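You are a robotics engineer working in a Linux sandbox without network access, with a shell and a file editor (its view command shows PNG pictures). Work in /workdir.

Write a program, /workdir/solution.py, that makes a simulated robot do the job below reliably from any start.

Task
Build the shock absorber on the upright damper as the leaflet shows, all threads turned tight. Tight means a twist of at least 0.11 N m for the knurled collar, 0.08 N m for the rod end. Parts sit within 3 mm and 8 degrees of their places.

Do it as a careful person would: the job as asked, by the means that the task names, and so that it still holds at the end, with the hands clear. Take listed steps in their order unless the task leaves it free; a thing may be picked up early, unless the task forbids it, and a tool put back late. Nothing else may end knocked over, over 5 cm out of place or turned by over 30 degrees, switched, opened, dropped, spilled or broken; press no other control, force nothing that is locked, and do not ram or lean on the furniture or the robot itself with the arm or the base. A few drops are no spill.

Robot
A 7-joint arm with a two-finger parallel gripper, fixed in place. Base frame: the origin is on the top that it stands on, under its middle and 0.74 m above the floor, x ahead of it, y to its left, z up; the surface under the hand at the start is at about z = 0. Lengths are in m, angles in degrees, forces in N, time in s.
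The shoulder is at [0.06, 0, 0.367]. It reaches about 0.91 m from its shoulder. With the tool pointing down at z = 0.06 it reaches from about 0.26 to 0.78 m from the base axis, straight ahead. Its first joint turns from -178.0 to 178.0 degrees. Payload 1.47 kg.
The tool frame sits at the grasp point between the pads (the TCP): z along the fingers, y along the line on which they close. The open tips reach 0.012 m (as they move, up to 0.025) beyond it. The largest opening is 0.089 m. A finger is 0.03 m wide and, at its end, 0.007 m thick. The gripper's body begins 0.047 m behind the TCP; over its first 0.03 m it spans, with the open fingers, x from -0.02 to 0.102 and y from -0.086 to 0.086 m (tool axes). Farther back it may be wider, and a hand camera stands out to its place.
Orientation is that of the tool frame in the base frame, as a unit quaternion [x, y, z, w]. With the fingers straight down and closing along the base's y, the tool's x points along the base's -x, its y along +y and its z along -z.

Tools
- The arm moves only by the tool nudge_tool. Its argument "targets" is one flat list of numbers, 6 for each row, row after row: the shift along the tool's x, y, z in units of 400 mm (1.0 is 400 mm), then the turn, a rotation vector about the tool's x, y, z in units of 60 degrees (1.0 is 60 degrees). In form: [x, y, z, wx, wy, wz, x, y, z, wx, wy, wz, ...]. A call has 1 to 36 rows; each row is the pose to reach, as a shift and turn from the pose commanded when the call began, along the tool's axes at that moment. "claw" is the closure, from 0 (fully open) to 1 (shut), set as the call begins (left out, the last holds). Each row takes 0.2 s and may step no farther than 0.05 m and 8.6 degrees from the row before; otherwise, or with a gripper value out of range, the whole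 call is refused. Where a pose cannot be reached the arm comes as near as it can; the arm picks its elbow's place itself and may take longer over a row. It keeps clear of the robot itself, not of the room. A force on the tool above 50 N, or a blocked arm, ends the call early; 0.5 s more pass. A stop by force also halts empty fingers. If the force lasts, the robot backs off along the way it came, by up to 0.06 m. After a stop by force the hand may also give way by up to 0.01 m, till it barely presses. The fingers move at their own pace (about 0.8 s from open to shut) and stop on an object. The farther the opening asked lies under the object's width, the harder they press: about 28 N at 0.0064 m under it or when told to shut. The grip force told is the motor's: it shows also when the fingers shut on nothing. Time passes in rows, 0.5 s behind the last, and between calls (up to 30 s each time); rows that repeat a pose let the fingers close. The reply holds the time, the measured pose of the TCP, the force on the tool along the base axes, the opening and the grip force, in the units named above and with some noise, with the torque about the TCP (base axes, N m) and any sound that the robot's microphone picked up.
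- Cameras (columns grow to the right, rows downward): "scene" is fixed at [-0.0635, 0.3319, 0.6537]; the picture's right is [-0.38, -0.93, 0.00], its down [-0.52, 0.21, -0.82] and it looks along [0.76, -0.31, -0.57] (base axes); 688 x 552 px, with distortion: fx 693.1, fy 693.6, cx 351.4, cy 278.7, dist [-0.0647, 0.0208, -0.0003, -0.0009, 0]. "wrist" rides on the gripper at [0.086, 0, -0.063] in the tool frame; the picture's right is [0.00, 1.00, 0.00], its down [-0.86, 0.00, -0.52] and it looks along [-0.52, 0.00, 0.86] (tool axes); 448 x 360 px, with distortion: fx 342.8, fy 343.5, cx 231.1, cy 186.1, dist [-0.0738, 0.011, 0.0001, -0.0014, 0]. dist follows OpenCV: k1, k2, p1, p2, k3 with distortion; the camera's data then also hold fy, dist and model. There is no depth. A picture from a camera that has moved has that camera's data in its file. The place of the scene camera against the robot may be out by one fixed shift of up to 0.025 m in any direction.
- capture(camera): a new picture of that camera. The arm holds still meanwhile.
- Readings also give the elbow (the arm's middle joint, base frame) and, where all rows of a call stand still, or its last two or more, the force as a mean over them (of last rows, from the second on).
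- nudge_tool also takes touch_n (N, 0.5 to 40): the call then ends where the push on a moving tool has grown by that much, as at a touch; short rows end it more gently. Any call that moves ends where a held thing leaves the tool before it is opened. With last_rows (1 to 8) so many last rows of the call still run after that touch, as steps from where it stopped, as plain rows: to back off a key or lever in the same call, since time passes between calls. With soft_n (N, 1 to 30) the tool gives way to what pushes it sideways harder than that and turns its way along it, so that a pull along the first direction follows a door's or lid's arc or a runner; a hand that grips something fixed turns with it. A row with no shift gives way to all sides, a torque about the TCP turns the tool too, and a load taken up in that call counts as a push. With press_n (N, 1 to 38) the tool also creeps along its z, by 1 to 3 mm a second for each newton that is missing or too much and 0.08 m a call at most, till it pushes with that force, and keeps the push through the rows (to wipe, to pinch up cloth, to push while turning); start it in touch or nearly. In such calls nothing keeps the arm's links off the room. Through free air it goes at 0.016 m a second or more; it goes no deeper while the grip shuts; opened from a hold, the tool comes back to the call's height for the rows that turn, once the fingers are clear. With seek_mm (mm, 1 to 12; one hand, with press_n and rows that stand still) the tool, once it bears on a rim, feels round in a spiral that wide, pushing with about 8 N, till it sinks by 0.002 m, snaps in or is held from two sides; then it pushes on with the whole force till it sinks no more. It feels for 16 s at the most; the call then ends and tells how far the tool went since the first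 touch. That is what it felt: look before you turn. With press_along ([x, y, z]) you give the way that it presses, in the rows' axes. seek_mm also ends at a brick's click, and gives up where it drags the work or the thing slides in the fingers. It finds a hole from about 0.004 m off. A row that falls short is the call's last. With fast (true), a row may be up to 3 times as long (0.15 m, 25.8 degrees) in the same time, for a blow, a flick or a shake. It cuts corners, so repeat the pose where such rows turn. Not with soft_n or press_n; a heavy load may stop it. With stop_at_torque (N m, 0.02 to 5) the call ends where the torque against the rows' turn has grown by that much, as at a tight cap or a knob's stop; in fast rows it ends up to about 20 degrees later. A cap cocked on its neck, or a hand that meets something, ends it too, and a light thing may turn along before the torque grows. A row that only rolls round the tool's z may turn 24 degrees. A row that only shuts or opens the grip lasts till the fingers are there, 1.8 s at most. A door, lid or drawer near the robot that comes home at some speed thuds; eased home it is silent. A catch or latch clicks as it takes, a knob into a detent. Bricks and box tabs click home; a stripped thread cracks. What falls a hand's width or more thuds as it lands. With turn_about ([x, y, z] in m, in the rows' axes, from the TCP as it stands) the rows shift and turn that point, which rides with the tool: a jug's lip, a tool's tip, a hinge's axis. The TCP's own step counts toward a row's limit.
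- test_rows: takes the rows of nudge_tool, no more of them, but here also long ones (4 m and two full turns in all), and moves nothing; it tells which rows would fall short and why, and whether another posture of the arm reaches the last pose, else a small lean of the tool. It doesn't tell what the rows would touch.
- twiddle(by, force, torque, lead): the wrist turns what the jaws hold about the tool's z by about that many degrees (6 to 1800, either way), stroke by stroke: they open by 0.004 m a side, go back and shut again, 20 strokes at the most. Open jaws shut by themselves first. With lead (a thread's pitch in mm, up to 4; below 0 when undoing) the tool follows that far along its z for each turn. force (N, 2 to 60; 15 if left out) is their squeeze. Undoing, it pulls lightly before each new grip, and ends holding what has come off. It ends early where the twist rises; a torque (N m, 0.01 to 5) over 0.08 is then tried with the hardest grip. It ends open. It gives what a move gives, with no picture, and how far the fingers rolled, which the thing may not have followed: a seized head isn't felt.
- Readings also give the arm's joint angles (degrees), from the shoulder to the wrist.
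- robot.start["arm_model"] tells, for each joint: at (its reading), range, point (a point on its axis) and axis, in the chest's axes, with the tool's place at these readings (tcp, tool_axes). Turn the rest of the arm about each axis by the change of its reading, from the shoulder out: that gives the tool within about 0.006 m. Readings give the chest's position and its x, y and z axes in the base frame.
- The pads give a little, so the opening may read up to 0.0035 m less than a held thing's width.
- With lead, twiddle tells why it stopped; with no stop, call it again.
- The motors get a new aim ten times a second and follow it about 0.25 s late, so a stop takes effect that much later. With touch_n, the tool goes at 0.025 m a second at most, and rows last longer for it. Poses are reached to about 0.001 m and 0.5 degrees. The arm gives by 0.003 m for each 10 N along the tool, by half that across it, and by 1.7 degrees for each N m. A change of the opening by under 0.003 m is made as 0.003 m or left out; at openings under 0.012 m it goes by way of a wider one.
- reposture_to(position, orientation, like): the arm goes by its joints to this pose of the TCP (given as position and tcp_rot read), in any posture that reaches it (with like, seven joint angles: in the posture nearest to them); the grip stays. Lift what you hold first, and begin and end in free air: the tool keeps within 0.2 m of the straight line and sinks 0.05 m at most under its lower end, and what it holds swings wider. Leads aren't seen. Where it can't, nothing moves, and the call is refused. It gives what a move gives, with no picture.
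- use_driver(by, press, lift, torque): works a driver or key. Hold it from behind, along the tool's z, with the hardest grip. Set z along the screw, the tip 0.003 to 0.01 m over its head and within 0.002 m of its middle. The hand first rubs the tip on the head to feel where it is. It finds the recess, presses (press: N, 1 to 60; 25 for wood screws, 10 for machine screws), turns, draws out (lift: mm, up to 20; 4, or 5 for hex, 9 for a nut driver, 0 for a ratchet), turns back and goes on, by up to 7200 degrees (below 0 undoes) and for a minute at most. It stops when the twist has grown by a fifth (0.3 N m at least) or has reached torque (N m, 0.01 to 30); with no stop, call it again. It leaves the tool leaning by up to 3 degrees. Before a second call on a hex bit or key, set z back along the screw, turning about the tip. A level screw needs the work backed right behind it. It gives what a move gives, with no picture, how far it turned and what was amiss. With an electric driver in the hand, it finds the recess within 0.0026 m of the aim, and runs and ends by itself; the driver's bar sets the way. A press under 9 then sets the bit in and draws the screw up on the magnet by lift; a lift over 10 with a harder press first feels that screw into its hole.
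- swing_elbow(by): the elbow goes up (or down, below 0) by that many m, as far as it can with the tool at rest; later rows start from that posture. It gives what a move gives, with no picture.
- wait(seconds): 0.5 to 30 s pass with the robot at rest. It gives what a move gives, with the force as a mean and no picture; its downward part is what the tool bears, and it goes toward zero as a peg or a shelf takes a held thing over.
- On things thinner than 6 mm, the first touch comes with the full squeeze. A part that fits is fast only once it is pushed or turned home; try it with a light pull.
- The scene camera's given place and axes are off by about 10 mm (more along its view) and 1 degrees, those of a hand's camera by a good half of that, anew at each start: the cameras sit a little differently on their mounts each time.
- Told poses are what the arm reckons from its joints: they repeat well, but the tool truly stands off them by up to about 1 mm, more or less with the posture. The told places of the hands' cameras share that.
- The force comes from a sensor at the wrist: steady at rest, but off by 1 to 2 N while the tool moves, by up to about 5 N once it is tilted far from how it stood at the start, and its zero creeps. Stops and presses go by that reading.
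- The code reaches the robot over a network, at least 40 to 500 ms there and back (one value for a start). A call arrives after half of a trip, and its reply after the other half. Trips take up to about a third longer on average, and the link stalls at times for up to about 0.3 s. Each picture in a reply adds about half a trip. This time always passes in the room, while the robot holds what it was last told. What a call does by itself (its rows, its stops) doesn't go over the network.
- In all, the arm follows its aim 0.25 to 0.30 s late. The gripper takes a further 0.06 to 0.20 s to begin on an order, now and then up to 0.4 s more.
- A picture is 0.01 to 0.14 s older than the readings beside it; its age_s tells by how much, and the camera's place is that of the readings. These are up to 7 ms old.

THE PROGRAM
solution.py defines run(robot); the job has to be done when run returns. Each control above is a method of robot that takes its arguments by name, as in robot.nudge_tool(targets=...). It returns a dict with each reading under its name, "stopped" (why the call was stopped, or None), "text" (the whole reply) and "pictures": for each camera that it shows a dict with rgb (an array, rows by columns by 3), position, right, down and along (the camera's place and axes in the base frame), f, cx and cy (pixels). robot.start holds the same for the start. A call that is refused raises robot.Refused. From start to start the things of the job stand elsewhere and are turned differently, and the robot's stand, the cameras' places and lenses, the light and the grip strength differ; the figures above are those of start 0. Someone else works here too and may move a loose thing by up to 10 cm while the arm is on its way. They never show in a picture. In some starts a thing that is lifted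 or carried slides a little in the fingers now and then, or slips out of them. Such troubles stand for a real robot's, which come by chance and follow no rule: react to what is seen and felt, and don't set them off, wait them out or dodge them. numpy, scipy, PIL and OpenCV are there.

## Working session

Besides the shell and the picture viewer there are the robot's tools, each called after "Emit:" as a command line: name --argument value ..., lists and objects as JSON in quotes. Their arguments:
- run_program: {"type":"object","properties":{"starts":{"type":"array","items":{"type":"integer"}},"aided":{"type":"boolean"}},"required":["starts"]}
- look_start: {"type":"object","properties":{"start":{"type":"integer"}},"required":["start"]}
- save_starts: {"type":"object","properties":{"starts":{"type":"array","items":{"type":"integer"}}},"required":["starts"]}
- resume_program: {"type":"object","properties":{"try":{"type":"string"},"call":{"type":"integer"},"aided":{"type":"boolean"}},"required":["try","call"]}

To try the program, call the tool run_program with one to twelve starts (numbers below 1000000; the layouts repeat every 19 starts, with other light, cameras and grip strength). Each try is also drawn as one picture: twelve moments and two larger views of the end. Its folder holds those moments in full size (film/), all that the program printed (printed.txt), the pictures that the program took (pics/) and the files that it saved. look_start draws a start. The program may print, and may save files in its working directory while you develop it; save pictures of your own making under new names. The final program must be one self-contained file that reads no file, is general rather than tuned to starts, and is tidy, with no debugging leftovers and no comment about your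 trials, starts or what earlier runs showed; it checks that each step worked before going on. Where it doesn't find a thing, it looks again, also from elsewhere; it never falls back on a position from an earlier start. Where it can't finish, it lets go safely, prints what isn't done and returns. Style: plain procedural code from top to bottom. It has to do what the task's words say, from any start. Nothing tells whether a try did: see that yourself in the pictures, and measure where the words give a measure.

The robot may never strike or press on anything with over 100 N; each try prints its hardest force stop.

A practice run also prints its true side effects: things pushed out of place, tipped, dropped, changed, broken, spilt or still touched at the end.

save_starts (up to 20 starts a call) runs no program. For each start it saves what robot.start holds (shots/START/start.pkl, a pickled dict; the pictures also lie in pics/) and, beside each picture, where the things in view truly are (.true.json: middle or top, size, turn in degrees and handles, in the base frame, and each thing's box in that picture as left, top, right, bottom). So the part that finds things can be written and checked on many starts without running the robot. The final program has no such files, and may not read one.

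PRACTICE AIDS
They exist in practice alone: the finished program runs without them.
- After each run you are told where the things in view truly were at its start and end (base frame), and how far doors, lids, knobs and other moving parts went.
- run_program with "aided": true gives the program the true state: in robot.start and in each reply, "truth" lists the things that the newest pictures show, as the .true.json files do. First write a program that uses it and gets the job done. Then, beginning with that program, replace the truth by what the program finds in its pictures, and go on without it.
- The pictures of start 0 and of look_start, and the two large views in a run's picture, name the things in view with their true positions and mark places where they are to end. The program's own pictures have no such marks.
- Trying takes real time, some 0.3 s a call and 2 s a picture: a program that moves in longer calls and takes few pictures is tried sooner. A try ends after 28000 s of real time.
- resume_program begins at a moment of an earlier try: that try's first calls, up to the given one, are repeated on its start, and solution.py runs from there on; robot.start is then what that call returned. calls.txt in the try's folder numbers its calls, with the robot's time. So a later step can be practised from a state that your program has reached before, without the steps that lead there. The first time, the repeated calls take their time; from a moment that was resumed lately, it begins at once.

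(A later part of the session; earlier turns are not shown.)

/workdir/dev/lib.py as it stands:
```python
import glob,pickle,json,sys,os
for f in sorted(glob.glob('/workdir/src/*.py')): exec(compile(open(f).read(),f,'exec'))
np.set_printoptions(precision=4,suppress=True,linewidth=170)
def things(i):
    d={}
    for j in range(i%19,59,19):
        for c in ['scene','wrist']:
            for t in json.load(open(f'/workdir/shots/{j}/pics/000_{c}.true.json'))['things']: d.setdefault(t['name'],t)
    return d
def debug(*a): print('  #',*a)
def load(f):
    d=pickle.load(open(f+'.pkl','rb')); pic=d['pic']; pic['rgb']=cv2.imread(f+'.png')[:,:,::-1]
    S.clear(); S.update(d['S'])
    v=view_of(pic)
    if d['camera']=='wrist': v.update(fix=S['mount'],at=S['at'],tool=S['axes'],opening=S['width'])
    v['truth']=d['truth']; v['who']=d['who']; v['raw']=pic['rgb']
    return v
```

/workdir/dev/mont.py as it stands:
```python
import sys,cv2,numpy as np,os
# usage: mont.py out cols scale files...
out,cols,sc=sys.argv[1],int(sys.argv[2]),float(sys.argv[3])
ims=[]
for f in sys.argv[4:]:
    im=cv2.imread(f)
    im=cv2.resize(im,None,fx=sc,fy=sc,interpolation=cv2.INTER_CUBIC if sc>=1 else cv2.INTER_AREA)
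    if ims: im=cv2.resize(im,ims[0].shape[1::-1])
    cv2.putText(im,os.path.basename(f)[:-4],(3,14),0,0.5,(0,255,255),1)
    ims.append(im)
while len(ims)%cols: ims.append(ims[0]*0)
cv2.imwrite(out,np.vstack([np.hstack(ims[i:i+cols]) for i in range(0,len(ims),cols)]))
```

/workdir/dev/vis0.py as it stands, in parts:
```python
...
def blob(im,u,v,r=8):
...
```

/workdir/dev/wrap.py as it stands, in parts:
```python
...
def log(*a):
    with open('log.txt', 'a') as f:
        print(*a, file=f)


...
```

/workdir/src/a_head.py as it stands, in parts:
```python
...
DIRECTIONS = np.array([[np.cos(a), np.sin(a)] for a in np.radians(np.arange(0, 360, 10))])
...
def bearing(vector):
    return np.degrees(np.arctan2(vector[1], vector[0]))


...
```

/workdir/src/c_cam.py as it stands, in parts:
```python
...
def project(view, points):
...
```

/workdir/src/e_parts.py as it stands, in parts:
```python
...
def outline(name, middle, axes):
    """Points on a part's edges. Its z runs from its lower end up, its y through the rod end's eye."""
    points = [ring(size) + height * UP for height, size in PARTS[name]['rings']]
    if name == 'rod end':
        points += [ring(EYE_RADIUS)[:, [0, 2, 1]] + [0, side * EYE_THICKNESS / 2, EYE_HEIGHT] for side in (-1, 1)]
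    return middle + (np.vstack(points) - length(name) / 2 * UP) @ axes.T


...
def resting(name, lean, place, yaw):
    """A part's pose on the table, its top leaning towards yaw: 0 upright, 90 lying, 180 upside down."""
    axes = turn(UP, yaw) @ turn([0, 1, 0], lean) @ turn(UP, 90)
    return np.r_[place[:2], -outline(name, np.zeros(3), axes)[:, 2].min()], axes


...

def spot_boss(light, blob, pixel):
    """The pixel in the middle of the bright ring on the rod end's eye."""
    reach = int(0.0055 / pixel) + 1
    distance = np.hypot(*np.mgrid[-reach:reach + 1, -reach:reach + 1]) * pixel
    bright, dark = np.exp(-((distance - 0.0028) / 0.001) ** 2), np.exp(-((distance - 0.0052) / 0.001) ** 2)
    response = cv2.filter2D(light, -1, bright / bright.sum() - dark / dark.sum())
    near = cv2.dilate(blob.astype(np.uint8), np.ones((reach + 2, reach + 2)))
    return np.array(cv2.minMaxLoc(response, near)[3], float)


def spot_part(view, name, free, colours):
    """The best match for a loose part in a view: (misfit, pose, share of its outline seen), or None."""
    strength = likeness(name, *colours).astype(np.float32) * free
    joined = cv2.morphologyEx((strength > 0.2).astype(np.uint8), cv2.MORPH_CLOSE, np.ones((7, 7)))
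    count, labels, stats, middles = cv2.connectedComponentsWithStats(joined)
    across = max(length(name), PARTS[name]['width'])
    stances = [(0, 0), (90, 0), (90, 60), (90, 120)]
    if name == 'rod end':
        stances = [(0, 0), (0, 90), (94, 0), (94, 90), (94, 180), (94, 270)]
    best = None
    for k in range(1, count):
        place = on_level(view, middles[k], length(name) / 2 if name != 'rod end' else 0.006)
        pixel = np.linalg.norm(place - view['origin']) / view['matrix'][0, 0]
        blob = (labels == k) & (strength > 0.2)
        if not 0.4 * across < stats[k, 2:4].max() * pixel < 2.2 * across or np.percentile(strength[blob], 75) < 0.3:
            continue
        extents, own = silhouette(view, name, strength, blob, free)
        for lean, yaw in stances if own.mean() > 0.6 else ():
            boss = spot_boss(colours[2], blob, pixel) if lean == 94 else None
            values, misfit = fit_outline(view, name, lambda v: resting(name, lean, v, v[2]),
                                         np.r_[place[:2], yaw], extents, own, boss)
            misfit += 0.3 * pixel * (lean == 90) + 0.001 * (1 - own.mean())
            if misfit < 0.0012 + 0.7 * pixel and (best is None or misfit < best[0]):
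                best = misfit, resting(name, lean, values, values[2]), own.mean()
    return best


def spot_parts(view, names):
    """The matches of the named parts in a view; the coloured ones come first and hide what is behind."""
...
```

```bash
cd /workdir && python dev/mont.py /tmp/m.png 3 1 runs/021_start0/0{39,40,41,42}.png runs/021_start3/04{2,3}.png; ls runs/021_start3/*.png | tail -3;  awk '/# way rod end/{f=1} f' runs/021_start3/log.txt | grep -E '#|PIC|STOP' | cut -c1-150 | head -24
```

```text
runs/021_start3/044.png
runs/021_start3/045.png
runs/021_start3/film.png
  # way rod end (np.float64(336.0501005047571), 0, np.float64(0.03500000000000002))
c215 PIC 039 wrist look<scan<inspect<fetch 
  # scan {'rod end': ([295.8, 196.6, 6.3], np.float64(-0.1), np.float64(0.2), np.float64(1.0))}
c220 PIC 040 wrist look<take<stand_up<fetch TRUE in hand [ 6.   0.8 20.3] tilt 94 yaw -121.0
c224 t416 nud 12 move<set_down<stand_up<fetch {'touch_n': 2} p [322.  375.3  26.5] yl -35.3 0.4 e [-0.9  0.3  3.2] F [0.3, -0.2, -0.4] T [0.02, 0.05, 
  # way rod end (np.float64(324.4716775647257), 0, np.float64(0.035011371461955695))
c229 PIC 041 wrist look<scan<inspect<fetch 
  # scan {'rod end': ([326.6, 372.7, 6.3], np.float64(-0.1), np.float64(0.3), np.float64(1.0))}
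c234 PIC 042 wrist look<take<stand_up<fetch TRUE in hand [-6.1  0.  28.4] tilt 94 yaw -126.0
c238 t439 nud 12 move<set_down<stand_up<fetch {'touch_n': 2} p [320.  369.4  32. ] yl 54.7 42.2 e [ 0.3 -0.   3.6] F [-0.2, 0.0, -0.3] T [-0.08, 0.05,
  # way rod end (np.float64(144.54307455798047), 0, 0.026500000000000003)
c243 PIC 043 wrist look<scan<inspect<fetch 
  # scan {'rod end': ([305.6, 351.4, 15.0], np.float64(1.0), np.float64(0.3), np.float64(1.0))}
c249 PIC 044 wrist look<take<fetch TRUE in hand [ 2.2 -0.  23. ] tilt 0 yaw -33.0
c252 PIC 045 wrist look<put_on TRUE in hand [ 1.7 -0.3 22.8] tilt 0 yaw 45.0
c253 t465 nud 5 move<put_on {'touch_n': 3} p [413.4 244.9 167.8] yl 45.6 0.1 e [ 0.4 -0.   3.3] F [-0.4, 0.2, 0.3] T [-0.04, -0.06, -0.01] w 0.0101 j 
  # depth rod end 0.1298 seat 0.1275
```

View /tmp/m.png

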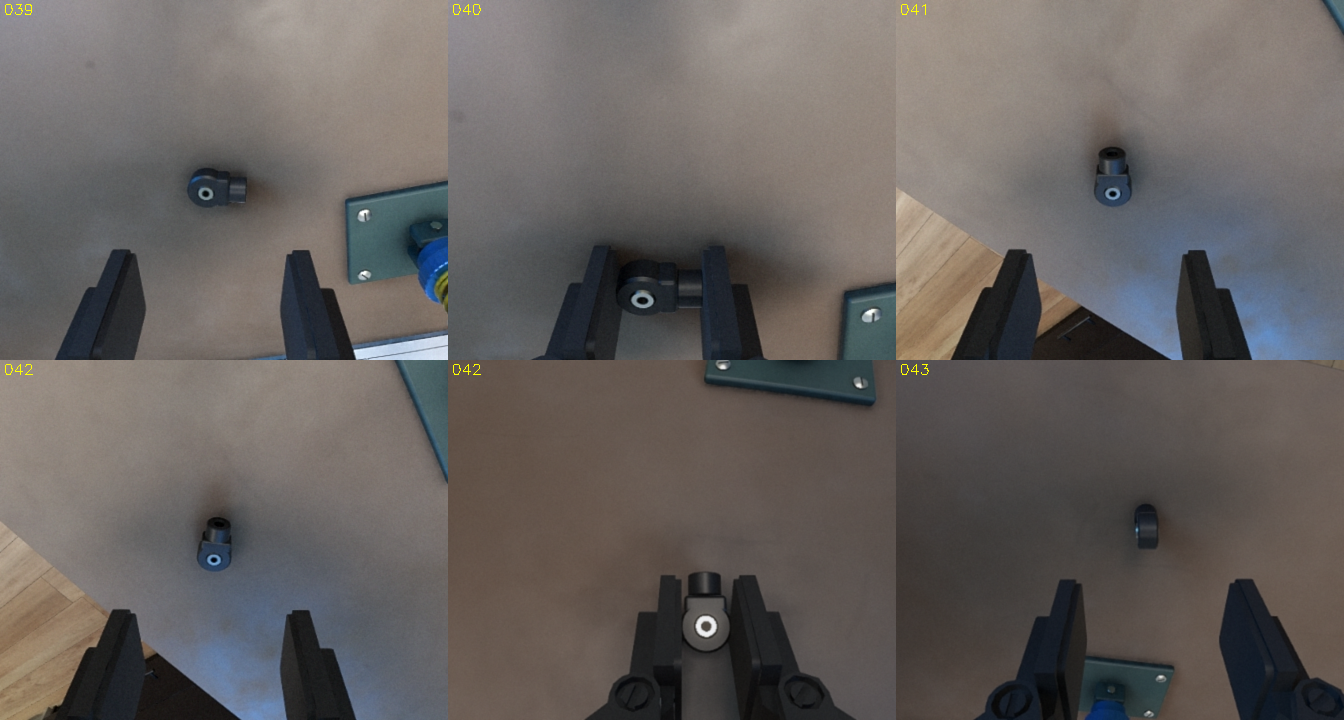

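```bash
cd /workdir && grep -E 'PIC.*put_on' runs/021_start3/log.txt | awk '{print $3}' | tr '\n' ' '; python - <<'E'
import re,cv2,numpy as np
L=[l.split() for l in open('runs/021_start3/log.txt') if 'PIC' in l and 'put_on' in l and 'TRUE' in l]
ims=[cv2.resize(cv2.imread('runs/021_start3/%s.png'%l[2])[170:360,120:340],None,fx=1.6,fy=1.6,interpolation=cv2.INTER_CUBIC) for l in L]
ims.append(ims[0]*0)
cv2.imwrite('/tmp/m.png',np.vstack([np.hstack(ims[:4]),np.hstack(ims[4:8])]))
E
```

```text
016 017 021 022 025 026 029 030 033 034 037 038 045 
```

View /tmp/m.png

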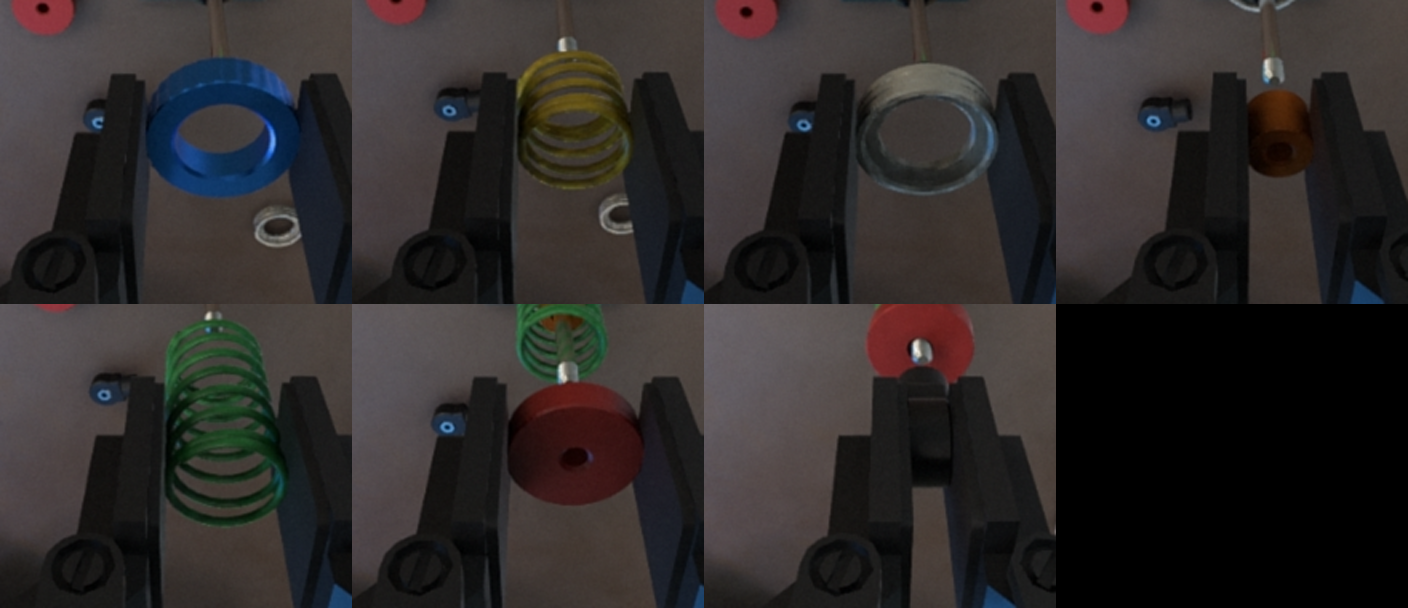

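```bash
cd /workdir && for s in 1 2; do grep -E '# twist' runs/021_start$s/log.txt | awk '{printf "%s@%s/%s ",$3,$5,$7}'; echo; done; grep -E '# depth' runs/021_start*/log.txt | awk '{printf "%s %s %.4f | ",$4,$5,$(NF-2)}'; echo; tail -5 runs/021_start2/log.txt | cut -c1-260
```

```text
0.02@120/-16 0.004@240/-16 0.016@360/-16 0.031@480/-16 0.036@600/-16 0.023@720/-16 0.007@840/-16 0.018@960/-16 0.038@1080/-16 0.029@1200/-16 0.05@1320/-16 0.021@1440/-16 0.025@1560/-16 0.025@1680/-16 -0.155@1799/-14 0.209@1801/-16 0.206@1803/-18 0.228@1805/-20 
0.056@120/-15 0.026@240/-15 -0.0@360/-15 -0.013@480/-15 0.04@600/-15 0.005@720/-15 0.037@840/-15 0.004@960/-15 -0.02@1080/-15 0.057@1200/-15 0.039@1320/-15 0.027@1440/-15 0.031@1560/-15 -0.133@1560/105 0.116@1562/103 0.125@1564/101 0.145@1566/99 0.151@1568/97 0.176@1570/95 0.192@1572/93 0.132@1574/91 0.359@1576/89 
knurled collar 0.0632 | short spring 0.0512 | spring divider 0.0630 | bump stop 0.0831 | long spring 0.0655 | spring cup 0.1097 | knurled collar 0.0738 | short spring 0.0516 | spring divider 0.0702 | bump stop 0.1288 | long spring 0.0658 | spring cup 0.1217 | knurled collar 0.0731 | short spring 0.0520 | spring divider 0.0702 | bump stop 0.1267 | long spring 0.0734 | spring cup 0.1288 | knurled collar 0.0733 | short spring 0.0511 | spring divider 0.0709 | bump stop 0.1288 | long spring 0.0657 | spring cup 0.1284 | rod end 0.1298 | 
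  # scan {'rod end': ([410.1, 135.8, 15.0], np.float64(1.0), np.float64(0.2), np.float64(1.0))}
c288 t519 nud 3 jaws<take<fetch {'claw': 0.702} p [412.5 126.1 109.3] yl 87.3 8.8 e [ 1.7 -3.1  6.3] F [-0.4, 0.5, -0.4] T [-0.08, -0.07, 0.01] w 0.0268 j [ -30   87   85  123   89  -93 -175]  
c289 t520 nud 2 travel<take<fetch  p [415.3 125.5  63.6] yl 82.1 8.4 e [  5.2 -10.3   5.6] F [-0.1, 0.1, -0.1] T [-0.01, -0.03, 0.0] w 0.0268 j [ -28   82   75  121   88  -82 -170]  
c290 t521 nud 3 travel<take<fetch  p [414.7 127.3  63.8] yl 86.6 6.5 e [ 4.6 -8.5  5.8] F [-0.1, 0.3, 0.0] T [-0.06, -0.02, -0.01] w 0.0268 j [ -30   84   77  122   87  -83 -175]  
c291 t522 nud 3 travel<take<fetch  p [415.2 127.6  64.2] yl 86.6 6.4 e [ 5.1 -8.2  6.2] F [0.1, 0.2, -0.1] T [-0.03, 0.02, -0.01] w 0.0268 j [ -30   83   77  122   88  -82 -175]  
```

```bash
cd /workdir && awk '/# way rod end/{f=1} f' runs/021_start2/log.txt | grep -E '^c[0-9]+ t' | sed -E 's/<fetch//; s/\{.*\}//; s/ e \[.*j \[/ j[/' | cut -c1-140 | head -34
```

```text
c249 t462 nud 9 travel<inspect  p [468.8 -79.8  92.8] yl 38.4 -0.0 j[ -9  18  -2 140   2  22 -51]  
c250 t463 nud 1 move<settle<travel<inspect  p [468.6 -79.7  91.6] yl 38.4 -0.2 j[-10  18  -1 140   2  22 -51]  
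c251 t465 nud 3 jaws<inspect  p [468.2 -78.8  91.1] yl 38.4 -0.2 j[ -9  18  -2 140   1  21 -50]  
c253 t467 nud 3 jaws<take<stand_up  p [468.1 -78.8  91. ] yl 38.4 -0.2 j[ -9  18  -2 140   1  21 -50]  
c254 t468 nud 2 travel<take<stand_up  p [468.4 -79.2  46.5] yl 38.4 -0.2 j[-10  27  -1 139   2  14 -51]  
c255 t470 nud 5 move<take<stand_up  p [468.2 -78.8  26.5] yl 38.4 -0.2 j[-10  30  -1 138   2  11 -51]  
c256 t471 nud 3 jaws<take<stand_up  p [468.4 -78.8  26.5] yl 38.4 -0.2 j[-10  30  -1 138   2  11 -51]  
c258 t473 nud 2 move<rise<take<stand_up  p [467.5 -78.9  86.5] yl 38.4 -0.2 j[-10  19  -1 140   1  20 -50]  
c259 t475 nud 7 travel<set_down<stand_up  p [564.   16.1  65.9] yl 91.3 0.2 j[ -8  34  10 120 -12  27 -81]  
c260 t476 nud 1 move<set_down<stand_up  p [564.2  16.6  33.8] yl 91.1 0.1 j[ -8  39   8 118 -14  24 -80]  
c261 t478 nud 11 move<set_down<stand_up  p [563.8  16.2  26.5] yl 91.1 0.1 j[ -7  40   8 118 -14  23 -79] STOP stopped in row 10: the force 
c262 t480 nud 3 jaws<let_go<set_down<stand_up  p [563.8  16.2  26.4] yl 91.1 0.1 j[ -7  40   8 118 -14  23 -79]  
c263 t481 nud 2 move<rise<let_go<set_down  p [563.4  16.3  86.7] yl 91.1 0.1 j[-10  31  11 120 -12  30 -81]  
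c264 t482 nud 1 travel<inspect  p [563.8  16.3  91.2] yl 91.1 0.1 j[-10  30  11 120 -12  30 -81]  
c265 t484 nud 3 jaws<inspect  p [563.9  16.4  91.3] yl 91.1 0.1 j[-10  30  11 120 -12  30 -81]  
c267 t486 nud 3 jaws<take<stand_up  p [563.9  16.3  91.3] yl 91.1 0.1 j[-10  30  11 120 -12  30 -81]  
c268 t491 nud 20 travel<take<stand_up  p [561.2  29.   54.2] yl -61.7 -45.3 j[ 18  62  14  95 101 -60 -28]  
c269 t492 nud 3 travel<take<stand_up  p [561.6  31.2  47.6] yl -84.6 -52.1 j[ 19  85  16  52 114 -82 -37]  
c270 t494 nud 6 move<take<stand_up  p [562.1  30.6  28.7] yl -84.5 -52.1 j[ 20  89  17  47 114 -82 -38]  
c271 t496 nud 3 jaws<take<stand_up  p [562.1  30.5  28.7] yl -84.5 -52.1 j[ 20  89  17  47 114 -82 -38]  
c273 t497 nud 2 move<rise<take<stand_up  p [561.2  30.2  87.2] yl -84.6 -52.1 j[ 18  77  17  61 115 -83 -36]  
c274 t501 nud 18 travel<set_down<stand_up  p [440.2 138.   71.2] yl 18.0 39.8 j[  14   84   17   43  166  -95 -171]  
c275 t502 nud 1 move<settle<travel<set_down  p [437.1 137.2  70.7] yl 18.9 40.7 j[  17   84   10   42  172  -95 -175]  
c276 t503 nud 1 move<settle<travel<set_down  p [435.8 137.5  72.2] yl 19.4 40.6 j[  17   83   10   44  171  -94 -175]  
c277 t504 nud 1 move<settle<travel<set_down  p [435.3 137.   72.2] yl 19.5 41.0 j[  17   84   10   43  171  -95 -175]  
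c278 t505 nud 1 move<set_down<stand_up  p [432.8 137.2  39.9] yl 19.4 40.6 j[  17   90   11   37  170  -94 -175]  
c279 t506 nud 12 move<set_down<stand_up  p [432.7 136.9  37.9] yl 19.4 40.6 j[  17   90   11   36  170  -95 -175]  
c280 t508 nud 3 jaws<let_go<set_down<stand_up  p [432.7 136.9  37.9] yl 19.4 40.6 j[  17   90   11   36  170  -95 -175]  
c281 t509 nud 2 move<rise<let_go<set_down  p [430.9 136.2  97.2] yl 19.6 40.6 j[  11   77   23   53  161  -93 -168]  
c282 t512 nud 13 travel<inspect  p [411.3 128.5 108.3] yl 87.8 9.0 j[ -29   82   82  122   92  -88 -175]  
c283 t513 nud 3 move<settle<travel<inspect  p [411.9 127.2 108.3] yl 87.8 9.1 j[ -30   87   84  122   89  -93 -176]  
c284 t514 nud 3 move<settle<travel<inspect  p [412.5 126.1 109.4] yl 87.8 8.8 j[ -30   87   85  123   89  -93 -176]  
c285 t515 nud 3 move<settle<travel<inspect  p [412.5 126.1 109.3] yl 87.8 8.8 j[ -30   87   85  123   89  -93 -176]  
c286 t516 nud 3 jaws<inspect  p [412.5 126.1 109.3] yl 87.3 8.8 j[ -30   87   85  123   89  -93 -175]  
```

```bash
cd /workdir && cat > dev/t3.py <<'E'
exec(open('dev/lib.py').read())
_f=fit_outline
def fit_outline(view,name,pose_of,guess,extents,own,boss=None):
    r=_f(view,name,pose_of,guess,extents,own,boss)
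    print('  z',round(pose_of(r[0])[1][2,2],2),np.round(r[0]*[1000,1000,1],1),round(r[1]*1000,2),boss)
    P.append(pose_of(r[0])); global E; E=extents
    return r
ims=[]
for f in sys.argv[1:]:
    v=load(f); P=[]
    print(f,v['truth'].get('rod end'))
    m=spot_parts(v,['rod end'])
    t=v['truth']['rod end']; c=project(v,np.array(t['centre'])).astype(int)
    im=cv2.resize(v['raw'][c[1]-45:c[1]+45,c[0]-45:c[0]+45,::-1],None,fx=6,fy=6,interpolation=cv2.INTER_CUBIC)
    im=np.clip(im*1.6,0,255).astype(np.uint8)
    for pose,col in ((m['rod end'][1],(0,0,255)),(resting('rod end',94,np.array(t['centre']),t['yaw']-90),(0,255,0))):
        h=cv2.convexHull((((project(v,outline('rod end',*pose))-c+45)+.5)*6).astype(np.int32)); cv2.polylines(im,[h],True,col,1)
    ims.append(im)
cv2.imwrite('/tmp/m.png',np.hstack(ims))
E
python dev/t3.py runs/021_start0/041 runs/021_start0/042 | cut -c1-150
```

```text
runs/021_start0/041 {'name': 'rod end', 'centre': [0.565, 0.13, 0.006], 'size': [0.019, 0.013, 0.03], 'yaw': -135.0, 'tilt': 94, 'foot_top_z': [-0.002
  z 1.0 [569.4 126.   53.8] 0.93 None
  z 1.0 [569.4 126.   53.8] 0.93 None
  z -0.07 [565.2 130.7 -44.1] 1.37 [215. 165.]
  z -0.07 [564.9 130.9 135.1] 3.9 [215. 165.]
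  z -0.07 [564.9 130.9 135.1] 3.9 [215. 165.]
  z -0.07 [565.2 130.7 315.9] 1.37 [215. 165.]
runs/021_start0/042 {'name': 'rod end', 'centre': [0.565, 0.13, 0.006], 'size': [0.019, 0.013, 0.03], 'yaw': -135.0, 'tilt': 94, 'foot_top_z': [-0.002
  z 1.0 [569.8 126.1  33.9] 0.91 None
  z 1.0 [569.8 126.2  42.4] 0.93 None
  z -0.07 [565.2 130.7 -46. ] 1.38 [216. 174.]
  z -0.07 [564.8 130.7 135.5] 3.82 [216. 174.]
  z -0.07 [564.8 130.7 135.5] 3.82 [216. 174.]
  z -0.07 [565.3 130.8 310.2] 1.44 [216. 174.]
```

View /tmp/m.png

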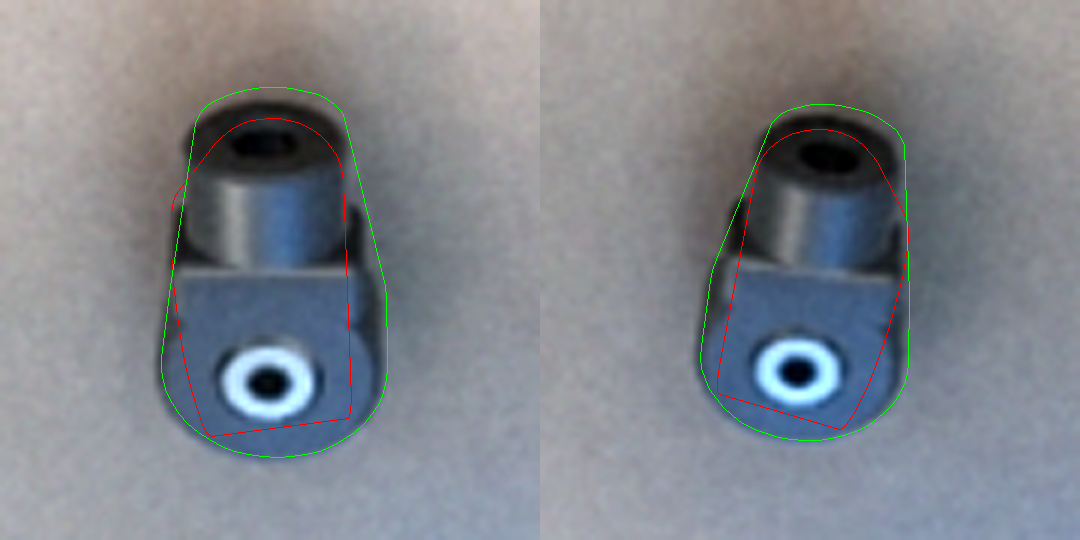

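```bash
cd /workdir && cat > dev/t4.py <<'E'
exec(open('dev/lib.py').read())
_s=silhouette
ims=[]
def silhouette(view,name,strength,blob,free):
    r=_s(view,name,strength,blob,free)
    y,x=np.argwhere(blob).mean(0).astype(int)
    if np.linalg.norm(np.array([x,y])-c)>30 or r[0] is None: return r
    crop=lambda a: cv2.resize(a[y-40:y+40,x-40:x+40],None,fx=4,fy=4,interpolation=cv2.INTER_NEAREST)
    logs = cv2.GaussianBlur(np.log(view['rgb']), (0, 0), 0.7) * 1000
    slopes = [cv2.Sobel(logs, cv2.CV_32F, *way, scale=1 / 8).astype(np.int16) for way in ((1, 0), (0, 1))]
    least = max(50, 7 * np.median(np.abs(slopes[0][free])))
    e=cv2.Canny(*slopes, least, 2 * least, L2gradient=True)
    im=np.clip(view['raw'][:,:,::-1]*1.5,0,255).astype(np.uint8); a=im.copy(); a[e>0]=(0,255,255); b=im.copy(); b[blob,2]=255; b[~free,1]=255
    ims.append(np.vstack([crop(a),crop(b)])); print(least)
    return r
for f in sys.argv[1:]:
    v=load(f); c=project(v,np.array(v['truth']['rod end']['centre']))
    spot_parts(v,['rod end'])
cv2.imwrite('/tmp/m.png',np.hstack(ims))
E
python dev/t4.py runs/021_start0/041 runs/021_start0/042 runs/021_start3/043 runs/021_start3/041
```

```text
50
50
50
50
```

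View /tmp/m.png

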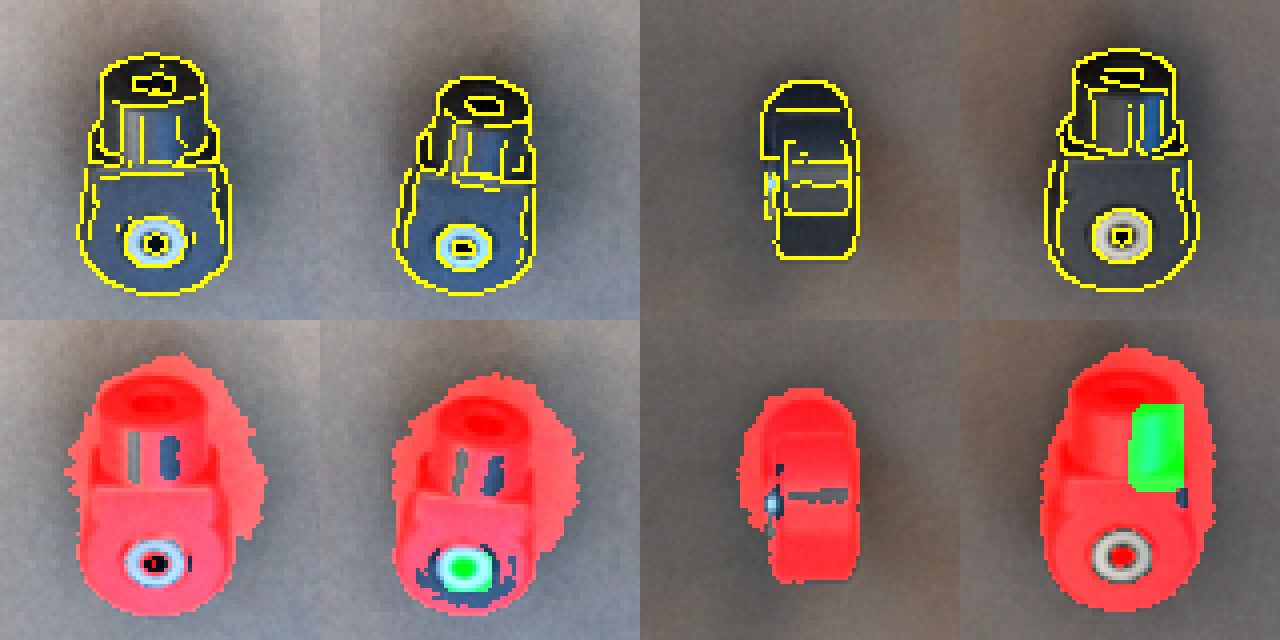

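```bash
cd /workdir && python - <<'E'
p='src/e_parts.py'
s=open(p).read()
a=s.index('def spot_boss'); b=s.index('def spot_part(')
s=s[:a]+'''def spot_boss(light, blob, pixel):
    """The pixel in the middle of the bright ring on the rod end's eye."""
    def shifted(by):
        return cv2.warpAffine(light, np.c_[np.eye(2), by / pixel], light.shape[::-1])

    response = np.min([shifted(0.0025 * way) - shifted(0.0055 * way) for way in DIRECTIONS[::4]], 0)
    near = cv2.fillConvexPoly(np.zeros(blob.shape, np.uint8), cv2.convexHull(np.argwhere(blob)[:, ::-1]), 1)
    return np.array(cv2.minMaxLoc(cv2.GaussianBlur(response, (0, 0), 0.8), near)[3], float)


'''+s[b:]
open(p,'w').write(s)
E
cat > dev/t5.py <<'E'
exec(open('dev/lib.py').read())
_f=fit_outline
data=[]
def fit_outline(view,name,pose_of,guess,extents,own,boss=None):
    r=_f(view,name,pose_of,guess,extents,own,boss); cur.append((r[1],view,round(np.degrees(np.arccos(pose_of(r[0])[1][2,2]))),r[0],extents,own,boss)); return r
for f in sorted(glob.glob('runs/01[89]*/*.pkl')+glob.glob('runs/02[01]*/*.pkl')):
    d=pickle.load(open(f,'rb'))
    if 'leaflet' not in d['S'] or 'rod end' not in d['truth'] or d['S']['held'] or d['S']['at'][2]>0.13: continue
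    t=d['truth']['rod end']
    if np.linalg.norm(np.array(t['centre'])[:2]-d['S']['at'][:2])>0.03: continue
    v=load(f[:-4]); cur=[]; m=spot_parts(v,['rod end']).get('rod end')
    if not m: print(f,'none'); continue
    up=m[1][1][2,2]>.9
    yaw=bearing(m[1][1][:,0])
    alt=min(c[0] for c in cur if (c[2]==0)!=up)
    print(f[5:-4],'tilt',t['tilt'],up,np.round((m[1][0]-t['centre'])*1000,1),'yaw %.0f'%((yaw-t['yaw']+90)%180-90),'mis %.2f alt %.2f'%(m[0]*1000,alt*1000))
    b=min(cur,key=lambda c:c[0]); data.append((dict(b[1],rgb=None,raw=None),)+b[2:])
pickle.dump(data,open('/tmp/re.pkl','wb'))
E
python dev/t5.py | awk 'NR%2==0' | head -40
```

```text
Traceback (most recent call last):
  File "/workdir/dev/t5.py", line 11, in <module>
    v=load(f[:-4]); cur=[]; m=spot_parts(v,['rod end']).get('rod end')
                              ~~~~~~~~~~^^^^^^^^^^^^^^^
  File "/workdir/src/e_parts.py", line 142, in spot_parts
    free = open_ground(view)
  File "/workdir/src/e_parts.py", line 25, in open_ground
    gaps = np.min([fixture_gaps(origin + rays * (origin[2] - height))
                   ~~~~~~~~~~~~^^^^^^^^^^^^^^^^^^^^^^^^^^^^^^^^^^^^^^
  File "/workdir/src/b_arm.py", line 85, in fixture_gaps
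    PARTS[name]['seat'] + length(name)) for name in S['fitted']]
                                                    ~^^^^^^^^^^
KeyError: 'fitted'
```

```bash
cd /workdir && sed -i "s/    S.clear(); S.update(d\['S'\])/    S.clear(); S.update(fitted=[]); S.update(d['S'])/" dev/lib.py && python dev/t5.py > /tmp/o.txt; wc -l /tmp/o.txt; awk 'NR%2==0' /tmp/o.txt | head -40
```

```text
3 /tmp/o.txt
018_start24/022 tilt 94 False [-0.5 -0.6  0.3] yaw 5 mis 0.68 alt 2.06/workdir/dev/t5.py:5: RuntimeWarning: invalid value encountered in arccos
  r=_f(view,name,pose_of,guess,extents,own,boss); cur.append((r[1],view,round(np.degrees(np.arccos(pose_of(r[0])[1][2,2]))),r[0],extents,own,boss)); return r
Traceback (most recent call last):
  File "/workdir/dev/t5.py", line 11, in <module>
    v=load(f[:-4]); cur=[]; m=spot_parts(v,['rod end']).get('rod end')
                              ~~~~~~~~~~^^^^^^^^^^^^^^^
  File "/workdir/src/e_parts.py", line 148, in spot_parts
    match = spot_part(view, name, free & ~(plain & (cv2.dilate(taken, np.ones((7, 7))) > 0)), colours)
  File "/workdir/src/e_parts.py", line 132, in spot_part
    values, misfit = fit_outline(view, name, lambda v: resting(name, lean, v, v[2]),
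                     ~~~~~~~~~~~^^^^^^^^^^^^^^^^^^^^^^^^^^^^^^^^^^^^^^^^^^^^^^^^^^^^
  File "/workdir/dev/t5.py", line 5, in fit_outline
    r=_f(view,name,pose_of,guess,extents,own,boss); cur.append((r[1],view,round(np.degrees(np.arccos(pose_of(r[0])[1][2,2]))),r[0],extents,own,boss)); return r
                                                                          ~~~~~^^^^^^^^^^^^^^^^^^^^^^^^^^^^^^^^^^^^^^^^^^^^^^
ValueError: cannot convert float NaN to integer
```

```bash
cd /workdir && sed -i 's/np.arccos(pose_of(r\[0\])\[1\]\[2,2\])/np.arccos(min(1,pose_of(r[0])[1][2,2]))/' dev/t5.py && python dev/t5.py > /tmp/o.txt 2>&1; wc -l /tmp/o.txt; awk 'NR%2==0' /tmp/o.txt | head -40
```

```text
41 /tmp/o.txt
018_start24/022 tilt 94 False [-0.5 -0.6  0.3] yaw 5 mis 0.68 alt 2.06
019_start1/018 tilt 94 False [1.2 0.3 0.3] yaw 5 mis 0.90 alt 2.84
019_start11/020 tilt 94 False [1.  0.4 0.3] yaw -2 mis 0.50 alt 1.21
019_start16/019 tilt 94 False [-0.2  0.3  0.3] yaw 4 mis 0.37 alt 2.52
019_start4/016 tilt 94 False [ 0.7 -0.9  0.3] yaw 0 mis 0.34 alt 2.77
019_start9/020 tilt 94 False [ 1.1 -0.3  0.3] yaw -1 mis 0.21 alt 1.28
021_start0/039 tilt 94 False [-0.6  0.3  0.3] yaw 1 mis 0.44 alt 2.54
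021_start0/042 tilt 94 False [-0.4  1.   0.3] yaw 0 mis 0.23 alt 0.91
021_start0/044 tilt 94 False [-0.2  1.3  0.3] yaw -0 mis 0.24 alt 0.93
021_start0/046 tilt 94 False [0.2 1.4 0.3] yaw 0 mis 0.21 alt 0.92
021_start0/048 tilt 94 False [0.3 1.5 0.3] yaw 0 mis 0.22 alt 0.91
021_start0/050 tilt 94 False [0.3 0.5 0.3] yaw -0 mis 0.23 alt 0.89
021_start1/043 tilt 94 False [0.2 0.7 0.3] yaw 0 mis 0.26 alt 0.96
021_start1/045 tilt 94 False [-0.2  0.6  0.3] yaw 1 mis 0.21 alt 0.92
021_start1/047 tilt 94 False [-0.4  0.8  0.3] yaw -0 mis 0.23 alt 0.94
021_start1/049 tilt 94 False [0.5 0.7 0.3] yaw -1 mis 0.23 alt 0.93
021_start1/051 tilt 94 False [0.2 0.9 0.3] yaw -0 mis 0.20 alt 0.93
021_start2/043 tilt 94 False [-1.5 -0.6  0.3] yaw 1 mis 1.23 alt 1.29
021_start2/047 tilt 0 True [-0.9  1.8  0. ] yaw -5 mis 0.25 alt 1.46
021_start3/041 tilt 94 False [-0.4  0.7  0.3] yaw 0 mis 0.28 alt 1.22
```

```bash
cd /workdir && grep -E 'True|mis [1-9]' /tmp/o.txt; python dev/t3.py runs/021_start2/043 runs/021_start2/047 runs/021_start3/043 | grep -v '^runs' | cut -c1-150 | head -12; python dev/mont.py /tmp/m.png 1 0.8 /tmp/m.png
```

```text
019_start2/019 tilt 94 False [-1.2 -0.8  0.3] yaw 9 mis 1.02 alt 2.00
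021_start2/043 tilt 94 False [-1.5 -0.6  0.3] yaw 1 mis 1.23 alt 1.29
021_start2/047 tilt 0 True [-0.9  1.8  0. ] yaw -5 mis 0.25 alt 1.46
021_start3/043 tilt 0 True [-1.4  1.4  0. ] yaw 1 mis 0.30 alt 1.29
  z 1.0 [473.3 -79.1  24.2] 1.29 None
  z 1.0 [472.4 -79.8 101.9] 1.41 None
  z -0.07 [466.5 -83.6  39.5] 1.06 [235. 184.]
  z -0.07 [466.5 -83.6  39.5] 1.06 [235. 184.]
  z -0.07 [466.7 -83.4 222.6] 3.28 [235. 184.]
  z -0.07 [470.5 -83.3 262.8] 3.25 [235. 184.]
  z 1.0 [410.1 135.8  13.9] 0.22 None
  z 1.0 [410.1 135.8  84.3] 1.03 None
  z -0.07 [409.6 128.5  91.7] 1.51 [215. 139.]
  z -0.07 [409.6 128.5  94.6] 1.46 [215. 139.]
  z -0.07 [409.6 128.5  94.6] 1.46 [215. 139.]
  z -0.07 [409.7 128.9 267.2] 2.13 [215. 139.]
```

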